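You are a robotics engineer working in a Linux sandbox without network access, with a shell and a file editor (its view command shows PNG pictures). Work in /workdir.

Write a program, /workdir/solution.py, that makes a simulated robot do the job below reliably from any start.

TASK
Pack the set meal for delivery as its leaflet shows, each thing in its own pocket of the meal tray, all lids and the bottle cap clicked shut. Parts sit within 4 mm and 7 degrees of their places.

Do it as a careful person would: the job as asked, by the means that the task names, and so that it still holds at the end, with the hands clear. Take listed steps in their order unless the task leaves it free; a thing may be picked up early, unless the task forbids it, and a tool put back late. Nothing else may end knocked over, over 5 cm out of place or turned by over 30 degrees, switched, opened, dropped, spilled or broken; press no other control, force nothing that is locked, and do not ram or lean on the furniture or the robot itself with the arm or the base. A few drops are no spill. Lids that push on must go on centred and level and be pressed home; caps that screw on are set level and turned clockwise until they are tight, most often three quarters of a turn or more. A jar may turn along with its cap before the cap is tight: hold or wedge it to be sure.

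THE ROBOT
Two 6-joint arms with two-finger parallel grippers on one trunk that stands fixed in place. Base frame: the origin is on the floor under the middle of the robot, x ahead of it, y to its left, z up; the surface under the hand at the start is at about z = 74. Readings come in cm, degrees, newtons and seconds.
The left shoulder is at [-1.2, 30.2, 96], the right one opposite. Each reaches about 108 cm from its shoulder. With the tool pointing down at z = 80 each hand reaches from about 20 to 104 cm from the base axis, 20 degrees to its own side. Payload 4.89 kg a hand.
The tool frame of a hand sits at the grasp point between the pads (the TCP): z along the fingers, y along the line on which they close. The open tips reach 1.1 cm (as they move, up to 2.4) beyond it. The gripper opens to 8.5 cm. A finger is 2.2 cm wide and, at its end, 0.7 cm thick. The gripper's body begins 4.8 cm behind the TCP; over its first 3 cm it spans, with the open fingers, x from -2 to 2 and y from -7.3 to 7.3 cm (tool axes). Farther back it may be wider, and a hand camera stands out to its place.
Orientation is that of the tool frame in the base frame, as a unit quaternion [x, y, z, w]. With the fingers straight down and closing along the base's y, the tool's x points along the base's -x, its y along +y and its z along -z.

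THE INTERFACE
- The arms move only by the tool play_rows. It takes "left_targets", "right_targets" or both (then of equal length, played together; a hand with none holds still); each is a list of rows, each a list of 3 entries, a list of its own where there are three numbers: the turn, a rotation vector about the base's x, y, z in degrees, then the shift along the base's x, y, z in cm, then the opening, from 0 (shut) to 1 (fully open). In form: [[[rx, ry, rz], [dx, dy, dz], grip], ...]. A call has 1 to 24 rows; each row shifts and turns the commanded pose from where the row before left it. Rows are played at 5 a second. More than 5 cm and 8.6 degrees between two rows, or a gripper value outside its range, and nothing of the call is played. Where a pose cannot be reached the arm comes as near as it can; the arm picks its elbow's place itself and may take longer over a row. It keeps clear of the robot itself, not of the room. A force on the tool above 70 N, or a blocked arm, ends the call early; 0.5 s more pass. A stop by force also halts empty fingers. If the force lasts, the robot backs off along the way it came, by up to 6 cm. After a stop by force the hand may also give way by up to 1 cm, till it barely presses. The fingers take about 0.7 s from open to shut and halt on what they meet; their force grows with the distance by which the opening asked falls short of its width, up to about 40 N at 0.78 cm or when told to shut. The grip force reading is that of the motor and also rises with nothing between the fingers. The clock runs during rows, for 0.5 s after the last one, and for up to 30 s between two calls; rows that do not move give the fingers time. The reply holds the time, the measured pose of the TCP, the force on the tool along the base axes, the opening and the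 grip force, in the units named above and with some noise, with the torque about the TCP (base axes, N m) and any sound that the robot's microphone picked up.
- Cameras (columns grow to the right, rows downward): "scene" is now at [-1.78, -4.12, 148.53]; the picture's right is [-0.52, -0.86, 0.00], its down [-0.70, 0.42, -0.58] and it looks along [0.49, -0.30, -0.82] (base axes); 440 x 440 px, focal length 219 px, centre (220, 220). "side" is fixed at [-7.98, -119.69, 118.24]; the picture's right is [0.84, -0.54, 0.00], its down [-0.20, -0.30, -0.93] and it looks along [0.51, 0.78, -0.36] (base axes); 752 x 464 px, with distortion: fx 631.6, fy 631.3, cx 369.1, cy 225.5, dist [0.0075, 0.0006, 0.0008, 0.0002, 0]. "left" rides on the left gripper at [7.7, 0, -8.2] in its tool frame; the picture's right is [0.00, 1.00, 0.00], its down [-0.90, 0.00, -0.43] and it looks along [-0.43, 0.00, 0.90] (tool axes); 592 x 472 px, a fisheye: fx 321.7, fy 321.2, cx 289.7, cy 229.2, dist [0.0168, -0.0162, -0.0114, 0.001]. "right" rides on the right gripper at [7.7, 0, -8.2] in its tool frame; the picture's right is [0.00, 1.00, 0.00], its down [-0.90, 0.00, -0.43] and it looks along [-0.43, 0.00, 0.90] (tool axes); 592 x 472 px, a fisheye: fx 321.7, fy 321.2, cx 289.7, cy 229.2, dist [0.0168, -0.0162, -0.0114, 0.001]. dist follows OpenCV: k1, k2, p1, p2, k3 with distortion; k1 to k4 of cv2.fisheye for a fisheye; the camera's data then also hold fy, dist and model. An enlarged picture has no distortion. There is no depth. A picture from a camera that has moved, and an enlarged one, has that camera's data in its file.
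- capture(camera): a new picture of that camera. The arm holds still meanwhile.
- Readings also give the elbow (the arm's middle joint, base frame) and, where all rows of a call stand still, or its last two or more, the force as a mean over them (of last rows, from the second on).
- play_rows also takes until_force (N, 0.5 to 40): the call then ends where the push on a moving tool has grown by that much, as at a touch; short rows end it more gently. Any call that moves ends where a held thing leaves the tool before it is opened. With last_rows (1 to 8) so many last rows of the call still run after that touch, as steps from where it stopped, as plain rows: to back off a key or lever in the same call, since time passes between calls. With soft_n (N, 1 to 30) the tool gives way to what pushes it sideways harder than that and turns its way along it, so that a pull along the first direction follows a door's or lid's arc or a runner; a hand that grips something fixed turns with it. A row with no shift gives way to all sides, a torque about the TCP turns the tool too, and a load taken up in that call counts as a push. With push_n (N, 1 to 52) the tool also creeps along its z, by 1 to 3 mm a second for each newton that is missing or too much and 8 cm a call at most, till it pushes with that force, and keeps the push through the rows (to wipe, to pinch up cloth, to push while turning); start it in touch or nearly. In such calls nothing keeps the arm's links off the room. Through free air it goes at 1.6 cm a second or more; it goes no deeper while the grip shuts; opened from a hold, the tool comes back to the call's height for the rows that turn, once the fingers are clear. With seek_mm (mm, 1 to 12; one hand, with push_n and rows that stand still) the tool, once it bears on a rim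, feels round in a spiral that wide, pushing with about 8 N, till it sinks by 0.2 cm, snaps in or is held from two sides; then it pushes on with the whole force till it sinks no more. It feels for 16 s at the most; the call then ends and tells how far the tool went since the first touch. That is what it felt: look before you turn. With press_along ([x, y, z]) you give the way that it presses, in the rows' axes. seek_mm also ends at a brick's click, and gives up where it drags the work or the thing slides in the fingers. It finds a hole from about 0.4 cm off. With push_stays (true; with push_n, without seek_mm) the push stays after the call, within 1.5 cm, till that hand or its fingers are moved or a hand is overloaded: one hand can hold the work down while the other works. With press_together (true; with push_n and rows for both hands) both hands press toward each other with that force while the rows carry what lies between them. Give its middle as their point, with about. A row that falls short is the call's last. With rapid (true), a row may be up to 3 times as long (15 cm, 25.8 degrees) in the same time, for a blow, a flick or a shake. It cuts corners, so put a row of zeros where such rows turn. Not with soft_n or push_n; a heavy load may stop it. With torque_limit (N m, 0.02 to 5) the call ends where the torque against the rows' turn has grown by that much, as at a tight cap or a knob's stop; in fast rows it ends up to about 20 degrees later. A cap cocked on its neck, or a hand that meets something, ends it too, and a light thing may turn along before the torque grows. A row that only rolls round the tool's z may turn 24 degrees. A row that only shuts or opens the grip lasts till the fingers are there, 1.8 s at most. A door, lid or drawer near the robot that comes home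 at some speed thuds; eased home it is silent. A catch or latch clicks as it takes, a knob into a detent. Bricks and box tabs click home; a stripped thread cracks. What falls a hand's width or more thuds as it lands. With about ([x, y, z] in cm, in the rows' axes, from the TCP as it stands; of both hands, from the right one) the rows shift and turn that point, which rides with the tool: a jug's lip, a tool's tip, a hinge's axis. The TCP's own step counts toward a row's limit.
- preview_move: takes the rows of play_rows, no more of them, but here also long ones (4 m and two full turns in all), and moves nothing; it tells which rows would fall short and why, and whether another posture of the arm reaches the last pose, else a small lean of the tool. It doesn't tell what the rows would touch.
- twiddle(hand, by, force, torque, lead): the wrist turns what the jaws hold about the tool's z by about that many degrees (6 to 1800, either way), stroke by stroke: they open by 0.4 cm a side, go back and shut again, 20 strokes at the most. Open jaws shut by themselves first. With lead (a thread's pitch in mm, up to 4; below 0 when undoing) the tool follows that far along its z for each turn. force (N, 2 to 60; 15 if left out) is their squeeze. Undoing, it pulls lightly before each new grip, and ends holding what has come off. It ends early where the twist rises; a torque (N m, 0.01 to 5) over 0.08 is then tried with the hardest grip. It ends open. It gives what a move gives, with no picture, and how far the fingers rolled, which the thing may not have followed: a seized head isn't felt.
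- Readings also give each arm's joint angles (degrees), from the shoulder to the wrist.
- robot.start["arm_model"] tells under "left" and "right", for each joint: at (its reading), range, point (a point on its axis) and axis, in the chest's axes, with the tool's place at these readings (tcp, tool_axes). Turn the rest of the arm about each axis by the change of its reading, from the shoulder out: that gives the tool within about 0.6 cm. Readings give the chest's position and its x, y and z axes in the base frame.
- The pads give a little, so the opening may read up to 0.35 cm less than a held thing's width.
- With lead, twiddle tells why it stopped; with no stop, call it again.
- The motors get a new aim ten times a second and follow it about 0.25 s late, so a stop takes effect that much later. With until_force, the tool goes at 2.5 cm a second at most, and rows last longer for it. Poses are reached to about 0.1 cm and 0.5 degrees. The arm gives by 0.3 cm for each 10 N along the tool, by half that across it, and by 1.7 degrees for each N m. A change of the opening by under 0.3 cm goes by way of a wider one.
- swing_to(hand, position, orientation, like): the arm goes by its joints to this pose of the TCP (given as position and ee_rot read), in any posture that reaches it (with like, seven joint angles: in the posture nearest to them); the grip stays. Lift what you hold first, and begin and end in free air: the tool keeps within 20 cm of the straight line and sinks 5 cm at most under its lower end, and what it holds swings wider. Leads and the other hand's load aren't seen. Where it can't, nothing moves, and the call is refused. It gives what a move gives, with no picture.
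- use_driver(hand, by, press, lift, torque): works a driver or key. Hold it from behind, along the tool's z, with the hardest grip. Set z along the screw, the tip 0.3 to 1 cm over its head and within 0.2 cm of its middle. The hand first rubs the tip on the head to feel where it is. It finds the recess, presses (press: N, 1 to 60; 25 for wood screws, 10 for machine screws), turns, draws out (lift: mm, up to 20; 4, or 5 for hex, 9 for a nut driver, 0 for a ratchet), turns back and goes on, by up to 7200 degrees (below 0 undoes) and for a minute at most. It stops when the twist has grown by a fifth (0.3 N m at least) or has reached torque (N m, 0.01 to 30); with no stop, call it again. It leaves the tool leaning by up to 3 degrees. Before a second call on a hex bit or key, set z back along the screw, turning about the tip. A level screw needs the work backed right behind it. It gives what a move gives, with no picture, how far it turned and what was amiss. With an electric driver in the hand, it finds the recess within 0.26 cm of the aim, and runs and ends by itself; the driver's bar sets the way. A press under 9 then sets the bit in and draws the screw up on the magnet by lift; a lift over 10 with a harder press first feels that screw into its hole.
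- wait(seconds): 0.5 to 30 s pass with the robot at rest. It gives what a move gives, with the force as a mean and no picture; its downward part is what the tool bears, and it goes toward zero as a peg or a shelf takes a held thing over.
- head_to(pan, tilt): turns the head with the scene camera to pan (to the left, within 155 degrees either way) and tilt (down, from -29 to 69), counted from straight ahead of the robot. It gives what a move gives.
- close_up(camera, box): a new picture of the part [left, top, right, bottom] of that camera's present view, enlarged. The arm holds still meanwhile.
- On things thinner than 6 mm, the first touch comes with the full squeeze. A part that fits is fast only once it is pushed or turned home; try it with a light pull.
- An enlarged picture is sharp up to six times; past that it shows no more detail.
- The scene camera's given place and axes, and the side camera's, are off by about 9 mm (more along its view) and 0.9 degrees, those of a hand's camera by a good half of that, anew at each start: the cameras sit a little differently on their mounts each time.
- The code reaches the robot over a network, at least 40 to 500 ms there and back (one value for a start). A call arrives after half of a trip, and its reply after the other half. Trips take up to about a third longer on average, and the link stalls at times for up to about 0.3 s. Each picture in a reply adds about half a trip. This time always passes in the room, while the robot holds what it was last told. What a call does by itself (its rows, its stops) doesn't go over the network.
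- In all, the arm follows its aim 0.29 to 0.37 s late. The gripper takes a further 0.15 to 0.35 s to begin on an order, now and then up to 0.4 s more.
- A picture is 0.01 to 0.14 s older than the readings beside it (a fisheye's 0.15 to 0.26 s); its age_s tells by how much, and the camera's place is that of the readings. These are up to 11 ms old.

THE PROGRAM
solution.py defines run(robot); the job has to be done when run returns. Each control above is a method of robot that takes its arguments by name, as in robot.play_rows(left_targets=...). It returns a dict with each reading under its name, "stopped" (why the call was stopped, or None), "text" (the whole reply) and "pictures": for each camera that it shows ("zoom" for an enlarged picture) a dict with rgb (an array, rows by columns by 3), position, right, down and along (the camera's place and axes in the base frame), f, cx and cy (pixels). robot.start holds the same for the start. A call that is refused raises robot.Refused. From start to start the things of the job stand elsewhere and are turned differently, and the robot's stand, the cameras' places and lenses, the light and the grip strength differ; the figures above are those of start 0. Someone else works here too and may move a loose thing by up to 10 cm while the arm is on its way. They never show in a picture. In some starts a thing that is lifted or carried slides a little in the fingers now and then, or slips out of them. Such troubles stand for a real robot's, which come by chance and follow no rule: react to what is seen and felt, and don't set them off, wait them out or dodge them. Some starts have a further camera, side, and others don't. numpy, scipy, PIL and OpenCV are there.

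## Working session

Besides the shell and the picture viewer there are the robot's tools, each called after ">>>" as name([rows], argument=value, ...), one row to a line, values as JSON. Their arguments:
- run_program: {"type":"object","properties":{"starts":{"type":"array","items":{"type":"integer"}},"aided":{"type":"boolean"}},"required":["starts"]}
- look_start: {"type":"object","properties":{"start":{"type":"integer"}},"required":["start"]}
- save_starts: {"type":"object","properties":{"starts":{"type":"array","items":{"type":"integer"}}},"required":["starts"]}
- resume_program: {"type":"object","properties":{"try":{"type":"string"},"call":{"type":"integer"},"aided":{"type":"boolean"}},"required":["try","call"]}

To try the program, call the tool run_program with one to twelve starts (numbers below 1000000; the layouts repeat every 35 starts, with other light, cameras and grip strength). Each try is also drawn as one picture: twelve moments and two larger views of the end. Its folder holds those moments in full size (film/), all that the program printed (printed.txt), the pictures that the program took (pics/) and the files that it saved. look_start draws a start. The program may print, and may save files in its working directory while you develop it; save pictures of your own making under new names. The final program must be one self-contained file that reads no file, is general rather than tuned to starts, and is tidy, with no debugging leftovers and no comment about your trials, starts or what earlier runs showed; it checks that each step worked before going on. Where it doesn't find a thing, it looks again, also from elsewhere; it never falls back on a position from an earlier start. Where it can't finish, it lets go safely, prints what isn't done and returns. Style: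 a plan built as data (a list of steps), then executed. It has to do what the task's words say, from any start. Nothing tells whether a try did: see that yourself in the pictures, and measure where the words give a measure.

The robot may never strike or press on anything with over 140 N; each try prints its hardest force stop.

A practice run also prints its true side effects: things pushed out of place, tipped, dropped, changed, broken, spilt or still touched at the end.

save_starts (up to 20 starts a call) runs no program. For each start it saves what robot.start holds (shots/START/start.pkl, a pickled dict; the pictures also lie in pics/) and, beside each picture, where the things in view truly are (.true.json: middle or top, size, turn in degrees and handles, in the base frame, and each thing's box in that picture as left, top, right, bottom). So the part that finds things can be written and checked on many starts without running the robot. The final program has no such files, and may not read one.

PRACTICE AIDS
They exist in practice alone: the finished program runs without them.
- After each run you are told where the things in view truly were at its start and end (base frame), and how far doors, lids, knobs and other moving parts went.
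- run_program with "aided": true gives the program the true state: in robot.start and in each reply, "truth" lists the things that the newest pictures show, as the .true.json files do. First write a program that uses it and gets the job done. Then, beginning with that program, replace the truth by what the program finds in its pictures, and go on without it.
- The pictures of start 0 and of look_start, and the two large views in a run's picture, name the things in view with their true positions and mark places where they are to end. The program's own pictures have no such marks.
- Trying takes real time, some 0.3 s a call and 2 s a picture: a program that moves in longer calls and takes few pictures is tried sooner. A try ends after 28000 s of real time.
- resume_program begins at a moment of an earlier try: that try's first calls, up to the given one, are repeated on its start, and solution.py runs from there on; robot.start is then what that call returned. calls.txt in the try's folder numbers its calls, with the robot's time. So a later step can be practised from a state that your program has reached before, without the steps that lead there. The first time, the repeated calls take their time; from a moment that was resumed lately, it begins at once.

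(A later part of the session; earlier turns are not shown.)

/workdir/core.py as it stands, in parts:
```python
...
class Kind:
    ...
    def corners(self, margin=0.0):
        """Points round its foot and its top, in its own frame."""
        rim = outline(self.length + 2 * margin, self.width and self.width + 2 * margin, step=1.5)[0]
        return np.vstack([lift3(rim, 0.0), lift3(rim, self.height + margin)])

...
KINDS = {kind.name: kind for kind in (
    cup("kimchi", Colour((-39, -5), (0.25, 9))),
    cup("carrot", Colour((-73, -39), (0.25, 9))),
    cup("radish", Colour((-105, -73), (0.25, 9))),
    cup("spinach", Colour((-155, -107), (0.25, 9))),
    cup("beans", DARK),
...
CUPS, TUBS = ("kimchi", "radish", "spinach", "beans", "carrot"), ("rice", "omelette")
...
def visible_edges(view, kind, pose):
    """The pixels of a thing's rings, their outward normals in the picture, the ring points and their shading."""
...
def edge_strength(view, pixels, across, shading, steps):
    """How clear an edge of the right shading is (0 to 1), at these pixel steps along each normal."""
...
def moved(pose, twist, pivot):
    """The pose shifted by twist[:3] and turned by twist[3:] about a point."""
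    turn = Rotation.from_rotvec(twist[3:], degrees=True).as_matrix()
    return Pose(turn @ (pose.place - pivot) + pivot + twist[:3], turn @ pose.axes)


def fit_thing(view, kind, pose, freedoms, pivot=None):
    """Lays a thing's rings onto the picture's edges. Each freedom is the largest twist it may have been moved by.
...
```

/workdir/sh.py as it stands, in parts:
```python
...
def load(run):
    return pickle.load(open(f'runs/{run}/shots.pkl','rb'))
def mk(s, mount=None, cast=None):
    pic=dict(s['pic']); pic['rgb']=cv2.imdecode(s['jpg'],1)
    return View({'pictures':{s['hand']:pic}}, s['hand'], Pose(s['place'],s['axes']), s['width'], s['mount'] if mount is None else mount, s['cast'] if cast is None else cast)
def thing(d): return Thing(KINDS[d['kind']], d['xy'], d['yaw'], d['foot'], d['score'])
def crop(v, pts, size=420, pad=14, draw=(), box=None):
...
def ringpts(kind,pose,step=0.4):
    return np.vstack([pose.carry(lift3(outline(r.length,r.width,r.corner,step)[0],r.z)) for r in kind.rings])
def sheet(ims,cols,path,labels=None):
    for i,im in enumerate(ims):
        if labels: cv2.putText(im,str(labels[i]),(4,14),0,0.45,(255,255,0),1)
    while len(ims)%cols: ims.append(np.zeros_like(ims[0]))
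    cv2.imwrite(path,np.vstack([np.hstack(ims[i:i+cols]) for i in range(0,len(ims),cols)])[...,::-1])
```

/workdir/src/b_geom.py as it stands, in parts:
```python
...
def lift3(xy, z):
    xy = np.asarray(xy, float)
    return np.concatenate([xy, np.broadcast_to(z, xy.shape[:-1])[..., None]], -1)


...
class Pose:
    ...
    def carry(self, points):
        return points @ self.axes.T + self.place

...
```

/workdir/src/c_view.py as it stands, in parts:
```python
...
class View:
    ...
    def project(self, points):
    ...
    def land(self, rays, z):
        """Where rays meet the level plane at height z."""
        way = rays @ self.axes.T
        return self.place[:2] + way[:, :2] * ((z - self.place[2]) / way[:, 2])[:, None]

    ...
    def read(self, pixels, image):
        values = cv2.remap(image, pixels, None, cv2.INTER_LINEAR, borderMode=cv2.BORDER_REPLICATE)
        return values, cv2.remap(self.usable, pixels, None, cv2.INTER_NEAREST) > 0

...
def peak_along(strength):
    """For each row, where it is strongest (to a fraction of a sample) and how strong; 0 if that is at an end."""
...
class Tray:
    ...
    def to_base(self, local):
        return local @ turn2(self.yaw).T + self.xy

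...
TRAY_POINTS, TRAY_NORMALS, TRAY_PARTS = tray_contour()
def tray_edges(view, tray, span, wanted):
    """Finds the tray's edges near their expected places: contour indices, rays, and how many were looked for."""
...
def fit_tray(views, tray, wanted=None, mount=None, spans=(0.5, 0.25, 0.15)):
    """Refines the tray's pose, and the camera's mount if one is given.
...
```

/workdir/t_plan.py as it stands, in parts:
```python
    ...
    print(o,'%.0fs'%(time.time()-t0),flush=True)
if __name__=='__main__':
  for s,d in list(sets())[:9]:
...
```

View /tmp/a.png

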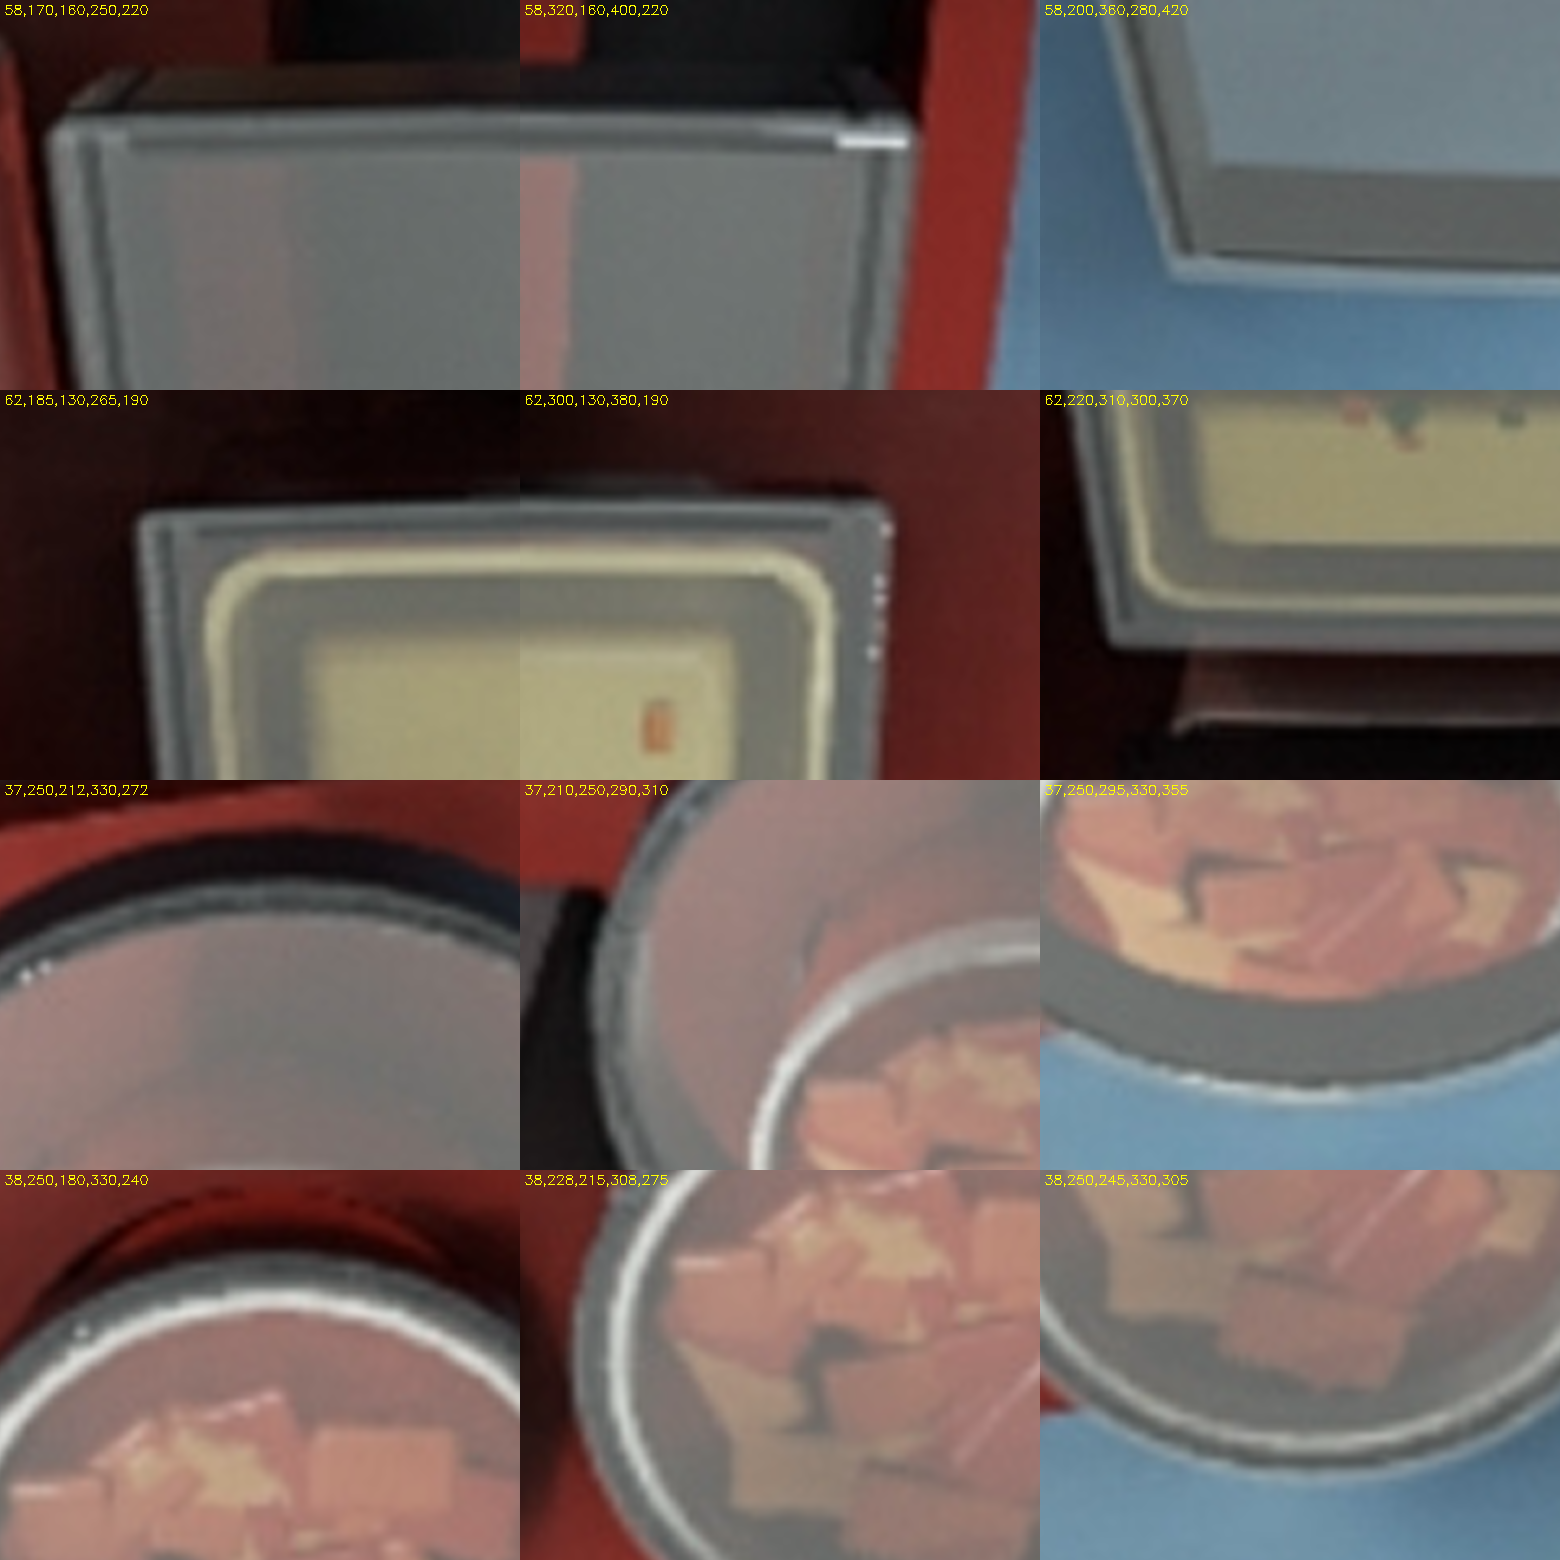

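```bash
cd /workdir && cat > t6.py <<'E'
from sh import *
run=sys.argv[1]; D=load(run); S=D['shots']; ims=[];lab=[]
for i in map(int,sys.argv[2].split(',')):
    v=mk(S[i]); tt=[t for t in S[i]['truth'] if t['name']=='meal tray'][0]
    tray=Tray(np.array(tt['centre'][:2]),tt['yaw'],75.6)
    t2,_,share,n=fit_tray([v],tray)
    print(i,tt['centre'],tt['yaw'],t2.xy,t2.yaw,share,n)
    idx,rays,_=tray_edges(v,t2,0.15,np.ones(len(TRAY_POINTS),bool))
    ims.append(crop(v,np.zeros((1,3)),(888,708),box=(0,0,591,471),draw=[(lift3(t2.to_base(TRAY_POINTS),75.6),(0,160,255)),(lift3(v.land(rays,75.6),75.6),(0,255,0))])); lab.append(i)
sheet(ims,2,'/tmp/a.png',lab)
E
python t6.py 012_start13 62,65,68,74
```

```text
62 [47.6, -44.3, 74.8] -89.0 [ 47.65 -44.23] -88.72275917738989 0.4395833333333333 211
65 [47.7, -44.1, 74.8] -90.0 [ 47.77 -44.09] -89.60744245861494 0.296229802513465 165
68 [47.7, -44.1, 74.8] -90.0 [ 47.76 -44.04] -89.70268163930274 0.37721518987341773 149
74 [47.7, -44.1, 74.8] -90.0 [ 47.74 -44.01] -89.76399822406208 0.3874709976798144 167
```

View /tmp/a.png

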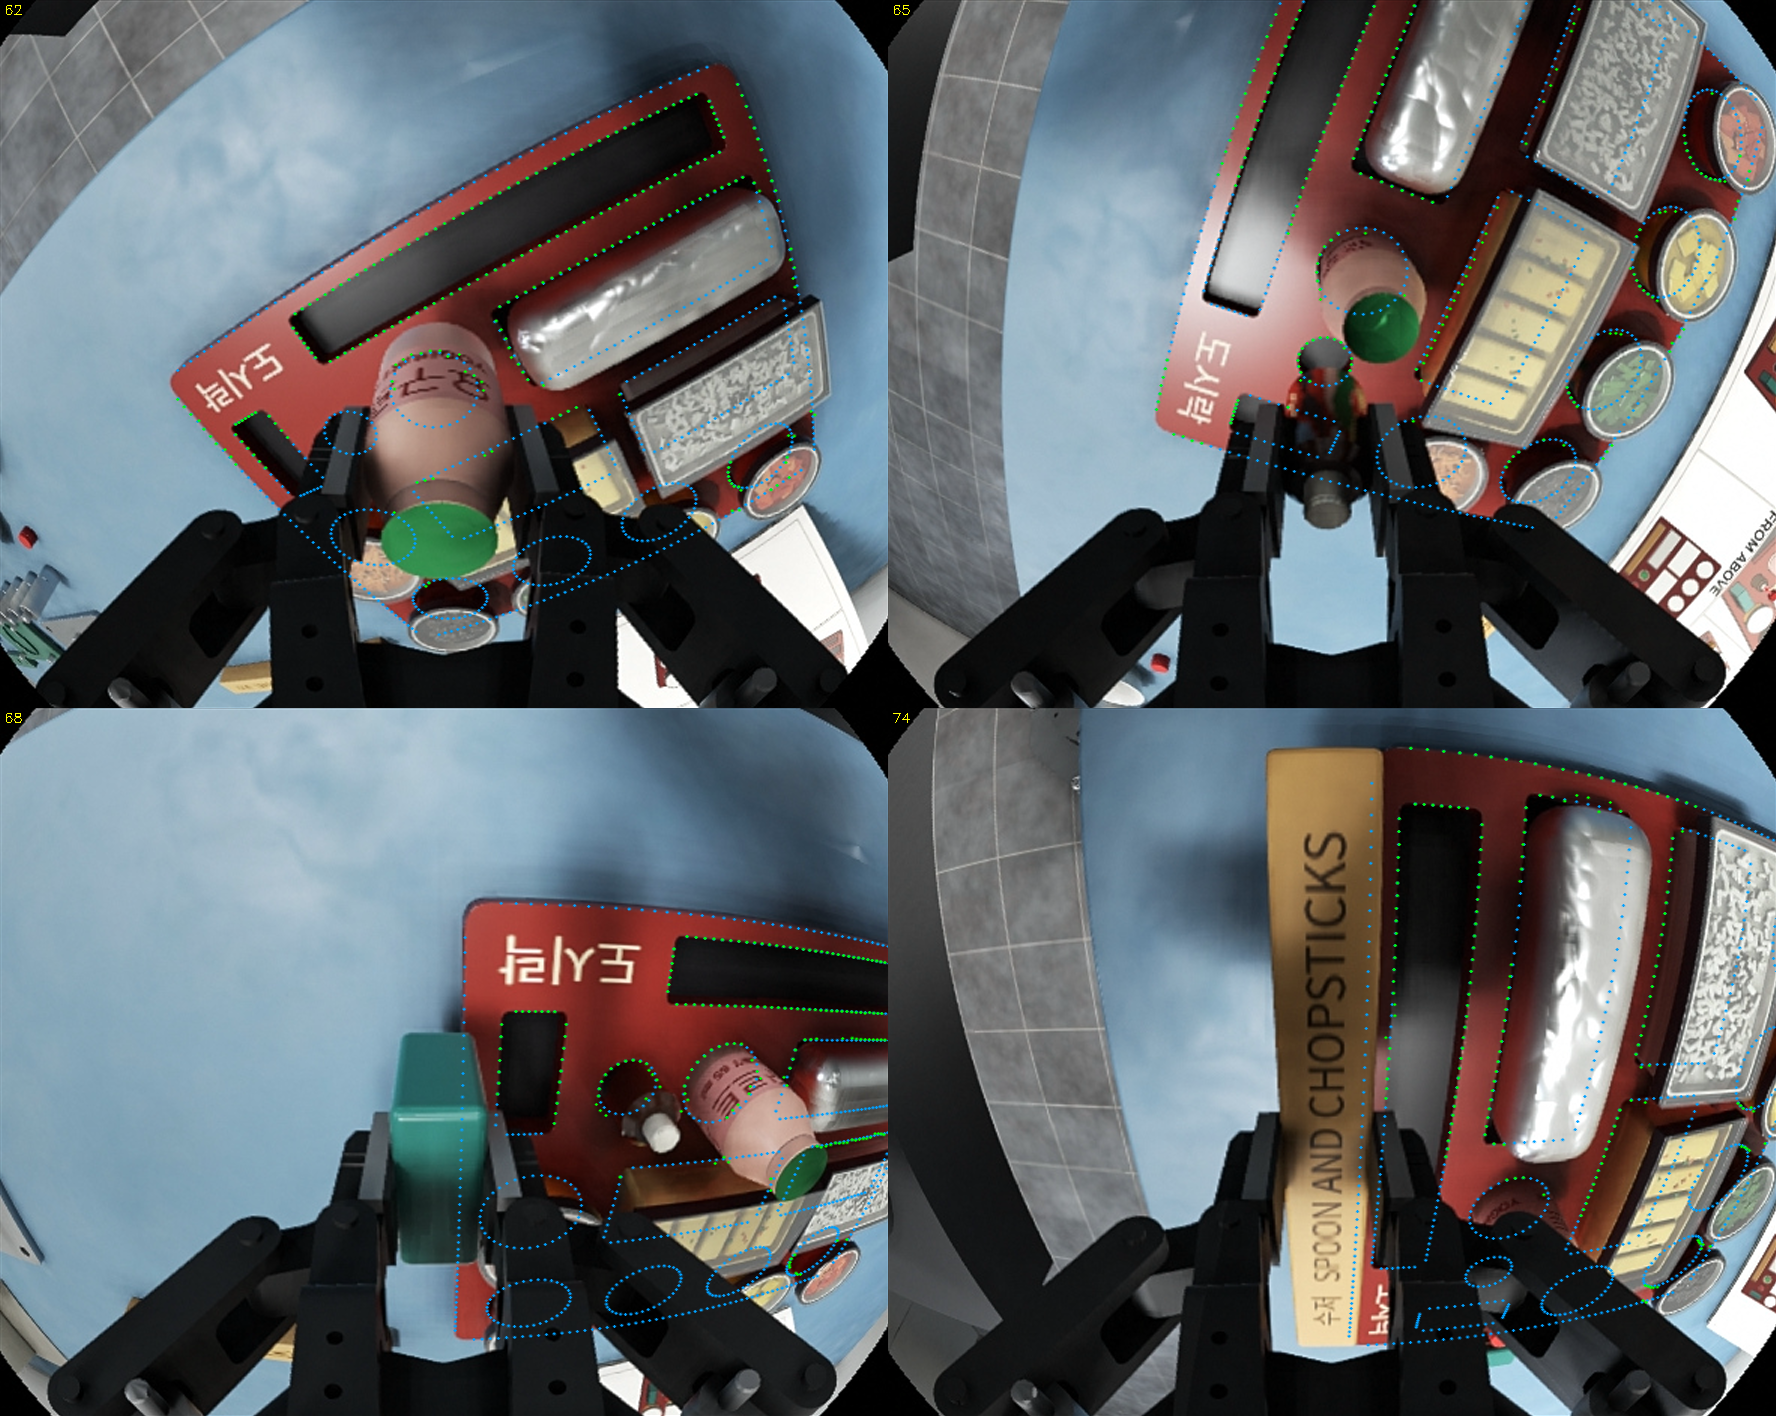

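```bash
cd /workdir && cat > t_ring.py <<'E'
from sh import *
np.set_printoptions(precision=2,suppress=True,linewidth=200)
R=Ring
def cupr(): return (R(3.8,5.1,inside=1),R(3.8,4.8,inside=-1),R(3.5,5.1,side='near',inside=1),R(0,4.2,side='near'))
def tubr(): return (R(3.8,10,5.2,0.6,inside=1),R(3.8,9.72,4.92,0.5,inside=-1),R(0,9.0,4.3,0.6,side='near'))
def lidr(l,w): return (R(1.0,l,w,0.1,'far'),R(0.95,l,w,0.1,'near',1),R(0.0,l-0.2,w and w-0.2,0.2,'near',-1))
M={'cup':cupr(),'tub':tubr(),'cup lid':lidr(5.7,0),'tub lid':lidr(10.7,5.9),
 'roll':(R(2.9,12.6,3.8,1.3,'far'),R(0.9,12.6,3.8,1.3,'near')),
 'yoghurt':(R(7.5,2.4),R(0.05,3.7,side='near')),
 'soy':(R(5.0,1.1,side='far'),R(4.0,1.1,side='near',inside=1),R(3.1,2.4,side='far'),R(0.05,2.35,side='near')),
 'seaweed':(R(4.4,5.15,2.15,0.3,'far'),R(0.1,5.15,2.15,0.3,'near')),
 'cutlery':(R(2.15,20,2.4,0.3,'far'),R(0.05,20,2.4,0.3,'near'),R(2.15,20,2.4,0.3,'near',1)),
 'cap':(R(1.3,1.8,side='far'),R(1.3,1.8,side='near',inside=1),R(0.0,1.8,side='near'))}
def group(n): return 'cup' if n in CUPS else 'tub' if n in TUBS else n
def gather(runs,g):
    out=[]
    for run in runs:
        S=load(run)['shots']
        for i,s in enumerate(S):
            for t in s['tags']:
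                if t[0]=='held': name,pose=t[1],Pose(*t[2])
                elif t[0] in('pick','placed') and t[2]['score']>0.3: name,pose=t[2]['kind'],thing(t[2]).pose
                else: continue
                if group(name)==g: out.append((f'{run}#{i}{t[0]}',mk(s),KINDS[name],pose))
    return out
def edges(v,k,ring,pose,w=2.0):
    px,ac,pts,shd=visible_edges(v,replace(k,rings=(ring,)),pose)
    if len(px)==0: return None
    steps=np.arange(-w-2.5,w+2.6,0.5); st=edge_strength(v,px,ac,shd,steps)
    at,clear=peak_along(st[:,5:-5]); off=steps[5]+at/2
    return px+ac*off[:,None],ac,pts,clear
def calib(g,runs,rings,skip=(),fixz=(0,),it=4):
    data=[d for d in gather(runs,g) if not any(x in d[0] for x in skip)]
    rings=list(rings)
    for _ in range(it):
        A=[];b=[];W=[];info=[]
        n=len(rings); N=3*n+3*len(data)
        for j,(lab,v,k,pose) in enumerate(data):
            use=[r for r in rings if not('placed' in lab and r.z<1.2 and not k.sink)]
            k=replace(k,rings=tuple(use))
            fr=[(0.3,0,0,0,0,0),(0,0.3,0,0,0,0)]+[(0,0,0,0,0,2)]*bool(k.width)
            pose,share=fit_thing(v,k,pose,fr); data[j]=(lab,v,k,pose)
            for ri,r in enumerate(rings):
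                if r not in use: continue
                e=edges(v,k,r,pose)
                if e is None: continue
                q,ac,pts,clear=e
                f=lambda P:((v.project(P)-q)*ac).sum(1)
                f0=f(pose.carry(pts)); J=np.zeros((len(q),N))
                J[:,3*ri]=(f(pose.carry(pts+(0,0,0.01)))-f0)*100
                if r.width:
                    isl=np.isclose(np.abs(pts[:,0]),r.length/2)
                    J[:,3*ri+1]=(f(pose.carry(pts+np.outer(np.sign(pts[:,0])*isl,(0.005,0,0))))-f0)*100
                    J[:,3*ri+2]=(f(pose.carry(pts+np.outer(np.sign(pts[:,1])*~isl,(0,0.005,0))))-f0)*100
                else: J[:,3*ri+1]=(f(pose.carry(pts*(1+0.01/r.length,1+0.01/r.length,1)))-f0)*100
                for c,tw in enumerate([(0.01,0,0,0,0,0),(0,0.01,0,0,0,0),(0,0,0,0,0,0.01)]):
                    J[:,3*n+3*j+c]=(f(moved(pose,np.array(tw),pose.place).carry(pts))-f0)*100
                A.append(J);b.append(-f0);W.append(clear);info.append(np.c_[np.full(len(q),ri),np.full(len(q),j)])
        A=np.vstack(A);b=np.concatenate(b);W=np.concatenate(W);info=np.vstack(info)
        pri=np.r_[np.tile([5,5,5],n),np.full(3*len(data),0.3)].astype(float)
        for z in fixz: pri[3*z]=1e4
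        w=W.copy()
        for _ in range(8):
            x=np.linalg.solve((A*w[:,None]**2).T@A+np.diag(pri**2),(A*w[:,None]**2).T@b)
            res=A@x-b; w=W/np.sqrt(1+(res/0.5)**2)
        rings=[replace(r,z=round(r.z+x[3*i],3),length=round(r.length+x[3*i+1],3),width=r.width and round(r.width+x[3*i+2],3)) for i,r in enumerate(rings)]
    print('==',g,len(data))
    for i,r in enumerate(rings):
        m=info[:,0]==i; ok=(W[m]>0.2)&(np.abs(res[m])<1.2)
        print('  ',float(r.z),float(r.length),float(r.width),r.side,r.inside,'agree %.2f rms %.2f clear %.2f'%(ok.mean(),res[m][ok].std(),np.median(W[m])))
    return rings,data
if __name__=='__main__':
    runs=['012_start1','012_start13']; out={}
    for g in sys.argv[1:] or M:
        skip=['start1#59','start13#54','start13#57']
        rings,data=calib(g,runs,M[g],skip); out[g]=rings
    pickle.dump(out,open('rings.pkl','wb'))
E
OPENBLAS_NUM_THREADS=1 python t_ring.py
```

```text
== cup 30
   3.8 5.171 0.0 all 1 agree 0.88 rms 0.30 clear 0.83
   3.785 4.855 0.0 all -1 agree 0.97 rms 0.24 clear 0.87
   3.242 4.984 0.0 near 1 agree 0.74 rms 0.36 clear 0.84
   0.159 4.413 0.0 near 0 agree 0.80 rms 0.37 clear 0.49
== tub 12
   3.8 10.096 5.251 all 1 agree 0.94 rms 0.26 clear 0.84
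   3.739 9.799 5.005 all -1 agree 0.95 rms 0.30 clear 0.81
   -0.065 9.136 4.3 near 0 agree 0.10 rms 0.35 clear 0.00
== cup lid 30
   1.0 5.677 0.0 far 0 agree 0.67 rms 0.32 clear 0.69
   0.811 5.698 0.0 near 1 agree 0.99 rms 0.18 clear 0.76
   0.128 5.714 0.0 near -1 agree 0.86 rms 0.28 clear 0.68
== tub lid 9
   1.0 10.698 5.85 far 0 agree 0.78 rms 0.33 clear 0.73
   0.742 10.596 5.9 near 1 agree 0.99 rms 0.19 clear 0.81
   -0.064 10.618 5.7 near -1 agree 0.69 rms 0.19 clear 0.48Traceback (most recent call last):
  File "/workdir/t_ring.py", line 76, in <module>
    rings,data=calib(g,runs,M[g],skip); out[g]=rings
               ~~~~~^^^^^^^^^^^^^^^^^^
  File "/workdir/t_ring.py", line 45, in calib
    e=edges(v,k,r,pose)
  File "/workdir/t_ring.py", line 27, in edges
    px,ac,pts,shd=visible_edges(v,replace(k,rings=(ring,)),pose)
                  ~~~~~~~~~~~~~^^^^^^^^^^^^^^^^^^^^^^^^^^^^^^^^^
  File "/workdir/core.py", line 747, in visible_edges
    seen = view.read(pixels[None].astype(np.float32), view.rgb)[1][0]
           ~~~~~~~~~^^^^^^^^^^^^^^^^^^^^^^^^^^^^^^^^^^^^^^^^^^^
  File "/workdir/core.py", line 422, in read
    values = cv2.remap(image, pixels, None, cv2.INTER_LINEAR, borderMode=cv2.BORDER_REPLICATE)
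cv2.error: OpenCV(4.12.0) /io/opencv/modules/imgproc/src/imgwarp.cpp:1703: error: (-215:Assertion failed) !_map1.empty() in function 'remap'
```

```bash
cd /workdir && python - <<'E'
p='t_ring.py'
s=open(p).read()
s=s.replace("""    px,ac,pts,shd=visible_edges(v,replace(k,rings=(ring,)),pose)
""","""    try: px,ac,pts,shd=visible_edges(v,replace(k,rings=(ring,)),pose)
    except cv2.error: return None
""")
s=s.replace("R(0.95,l,w,0.1,'near',1),R(0.0,l-0.2,w and w-0.2,0.2,'near',-1))","R(0.8,l,w,0.1,'near',1),R(0.0,l-0.15,w and w-0.15,0.2,'near',-1),R(0.85,l-0.2,w and w-0.2,0.2,'far',-1),R(0.0,l-0.45,w and w-0.45,0.2,'far',1))")
s=s.replace("R(3.5,5.1,side='near',inside=1),R(0,4.2,side='near')","R(3.3,5.0,side='near',inside=1),R(0,4.2,side='near')")
s=s.replace("R(0,9.0,4.3,0.6,side='near')","R(0,8.4,4.3,0.6,side='near')")
s=s.replace("pickle.dump(out,","pickle.dump((out),")
s=s.replace("""out[g]=rings
""","""out[g]=rings
        ims=[crop(v,p.carry(k.corners()),300,8,draw=[(ringpts(replace(k,rings=rings),p,0.5),(0,255,0))]) for lab,v,k,p in data[:3]+data[-3:]]
        sheet(ims,6,f'/tmp/r_{g}.png')
""")
open(p,'w').write(s)
E
OPENBLAS_NUM_THREADS=1 python t_ring.py && python -c "
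import cv2,numpy as np
cv2.imwrite('/tmp/a.png',np.vstack([cv2.imread(f'/tmp/r_{g}.png') for g in ['tub','roll','yoghurt','soy','seaweed','cap']]))"
```

```text
== cup 30
   3.8 5.171 0.0 all 1 agree 0.88 rms 0.30 clear 0.83
   3.785 4.855 0.0 all -1 agree 0.97 rms 0.24 clear 0.87
   3.242 4.984 0.0 near 1 agree 0.74 rms 0.36 clear 0.84
   0.159 4.413 0.0 near 0 agree 0.80 rms 0.37 clear 0.49
== tub 12
   3.8 10.096 5.251 all 1 agree 0.94 rms 0.26 clear 0.84
   3.739 9.799 5.005 all -1 agree 0.95 rms 0.30 clear 0.81
   -0.155 8.425 4.3 near 0 agree 0.74 rms 0.62 clear 0.37
== cup lid 30
   1.0 5.68 0.0 far 0 agree 0.67 rms 0.32 clear 0.69
   0.812 5.699 0.0 near 1 agree 0.99 rms 0.20 clear 0.76
   0.13 5.715 0.0 near -1 agree 0.86 rms 0.28 clear 0.68
   0.859 5.566 0.0 far -1 agree 0.79 rms 0.29 clear 0.52
   0.089 5.252 0.0 far 1 agree 0.54 rms 0.39 clear 0.27
== tub lid 9
   1.0 10.666 5.858 far 0 agree 0.77 rms 0.33 clear 0.73
   0.632 10.583 5.9 near 1 agree 0.99 rms 0.18 clear 0.81
   -0.183 10.607 5.75 near -1 agree 0.69 rms 0.18 clear 0.48
   0.806 10.568 5.707 far -1 agree 0.80 rms 0.35 clear 0.60
   0.064 10.094 5.375 far 1 agree 0.63 rms 0.32 clear 0.42
== roll 6
   2.9 12.59 3.843 far 0 agree 0.96 rms 0.28 clear 0.70
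   0.91 12.586 3.8 near 0 agree 0.76 rms 0.48 clear 0.68
== yoghurt 6
   7.5 2.428 0.0 all 0 agree 0.97 rms 0.26 clear 0.77
   0.111 3.79 0.0 near 0 agree 0.85 rms 0.38 clear 0.72
== soy 6
   5.0 1.074 0.0 far 0 agree 0.83 rms 0.37 clear 0.85
   4.175 1.124 0.0 near 1 agree 0.86 rms 0.25 clear 0.73
   3.342 2.403 0.0 far 0 agree 0.46 rms 0.54 clear 0.38
   0.327 2.376 0.0 near 0 agree 0.80 rms 0.37 clear 0.66
== seaweed 6
   4.4 4.991 2.189 far 0 agree 0.93 rms 0.43 clear 0.75
   0.037 4.991 2.15 near 0 agree 0.94 rms 0.20 clear 0.73
== cutlery 6
   2.15 19.885 2.342 far 0 agree 0.97 rms 0.28 clear 0.79
   0.05 20.0 2.4 near 0 agree nan rms nan clear nan
   2.15 20.0 2.4 near 1 agree nan rms nan clear nan
== cap 6
   1.3 1.705 0.0 far 0 agree 1.00 rms 0.18 clear 0.73
   1.301 1.706 0.0 near 1 agree 0.80 rms 0.44 clear 0.51
   -0.059 1.713 0.0 near 0 agree 0.94 rms 0.33 clear 0.62/workdir/t_ring.py:71: RuntimeWarning: Mean of empty slice.
  print('  ',float(r.z),float(r.length),float(r.width),r.side,r.inside,'agree %.2f rms %.2f clear %.2f'%(ok.mean(),res[m][ok].std(),np.median(W[m])))
numpy/_core/_methods.py:144: RuntimeWarning: invalid value encountered in scalar divide
  ret = ret.dtype.type(ret / rcount)
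numpy/_core/_methods.py:222: RuntimeWarning: Degrees of freedom <= 0 for slice
  ret = _var(a, axis=axis, dtype=dtype, out=out, ddof=ddof,
numpy/_core/_methods.py:180: RuntimeWarning: invalid value encountered in divide
  arrmean = um.true_divide(arrmean, div, out=arrmean,
numpy/_core/_methods.py:214: RuntimeWarning: invalid value encountered in scalar divide
  ret = ret.dtype.type(ret / rcount)
numpy/_core/fromnumeric.py:3860: RuntimeWarning: Mean of empty slice.
  return _methods._mean(a, axis=axis, dtype=dtype,
```

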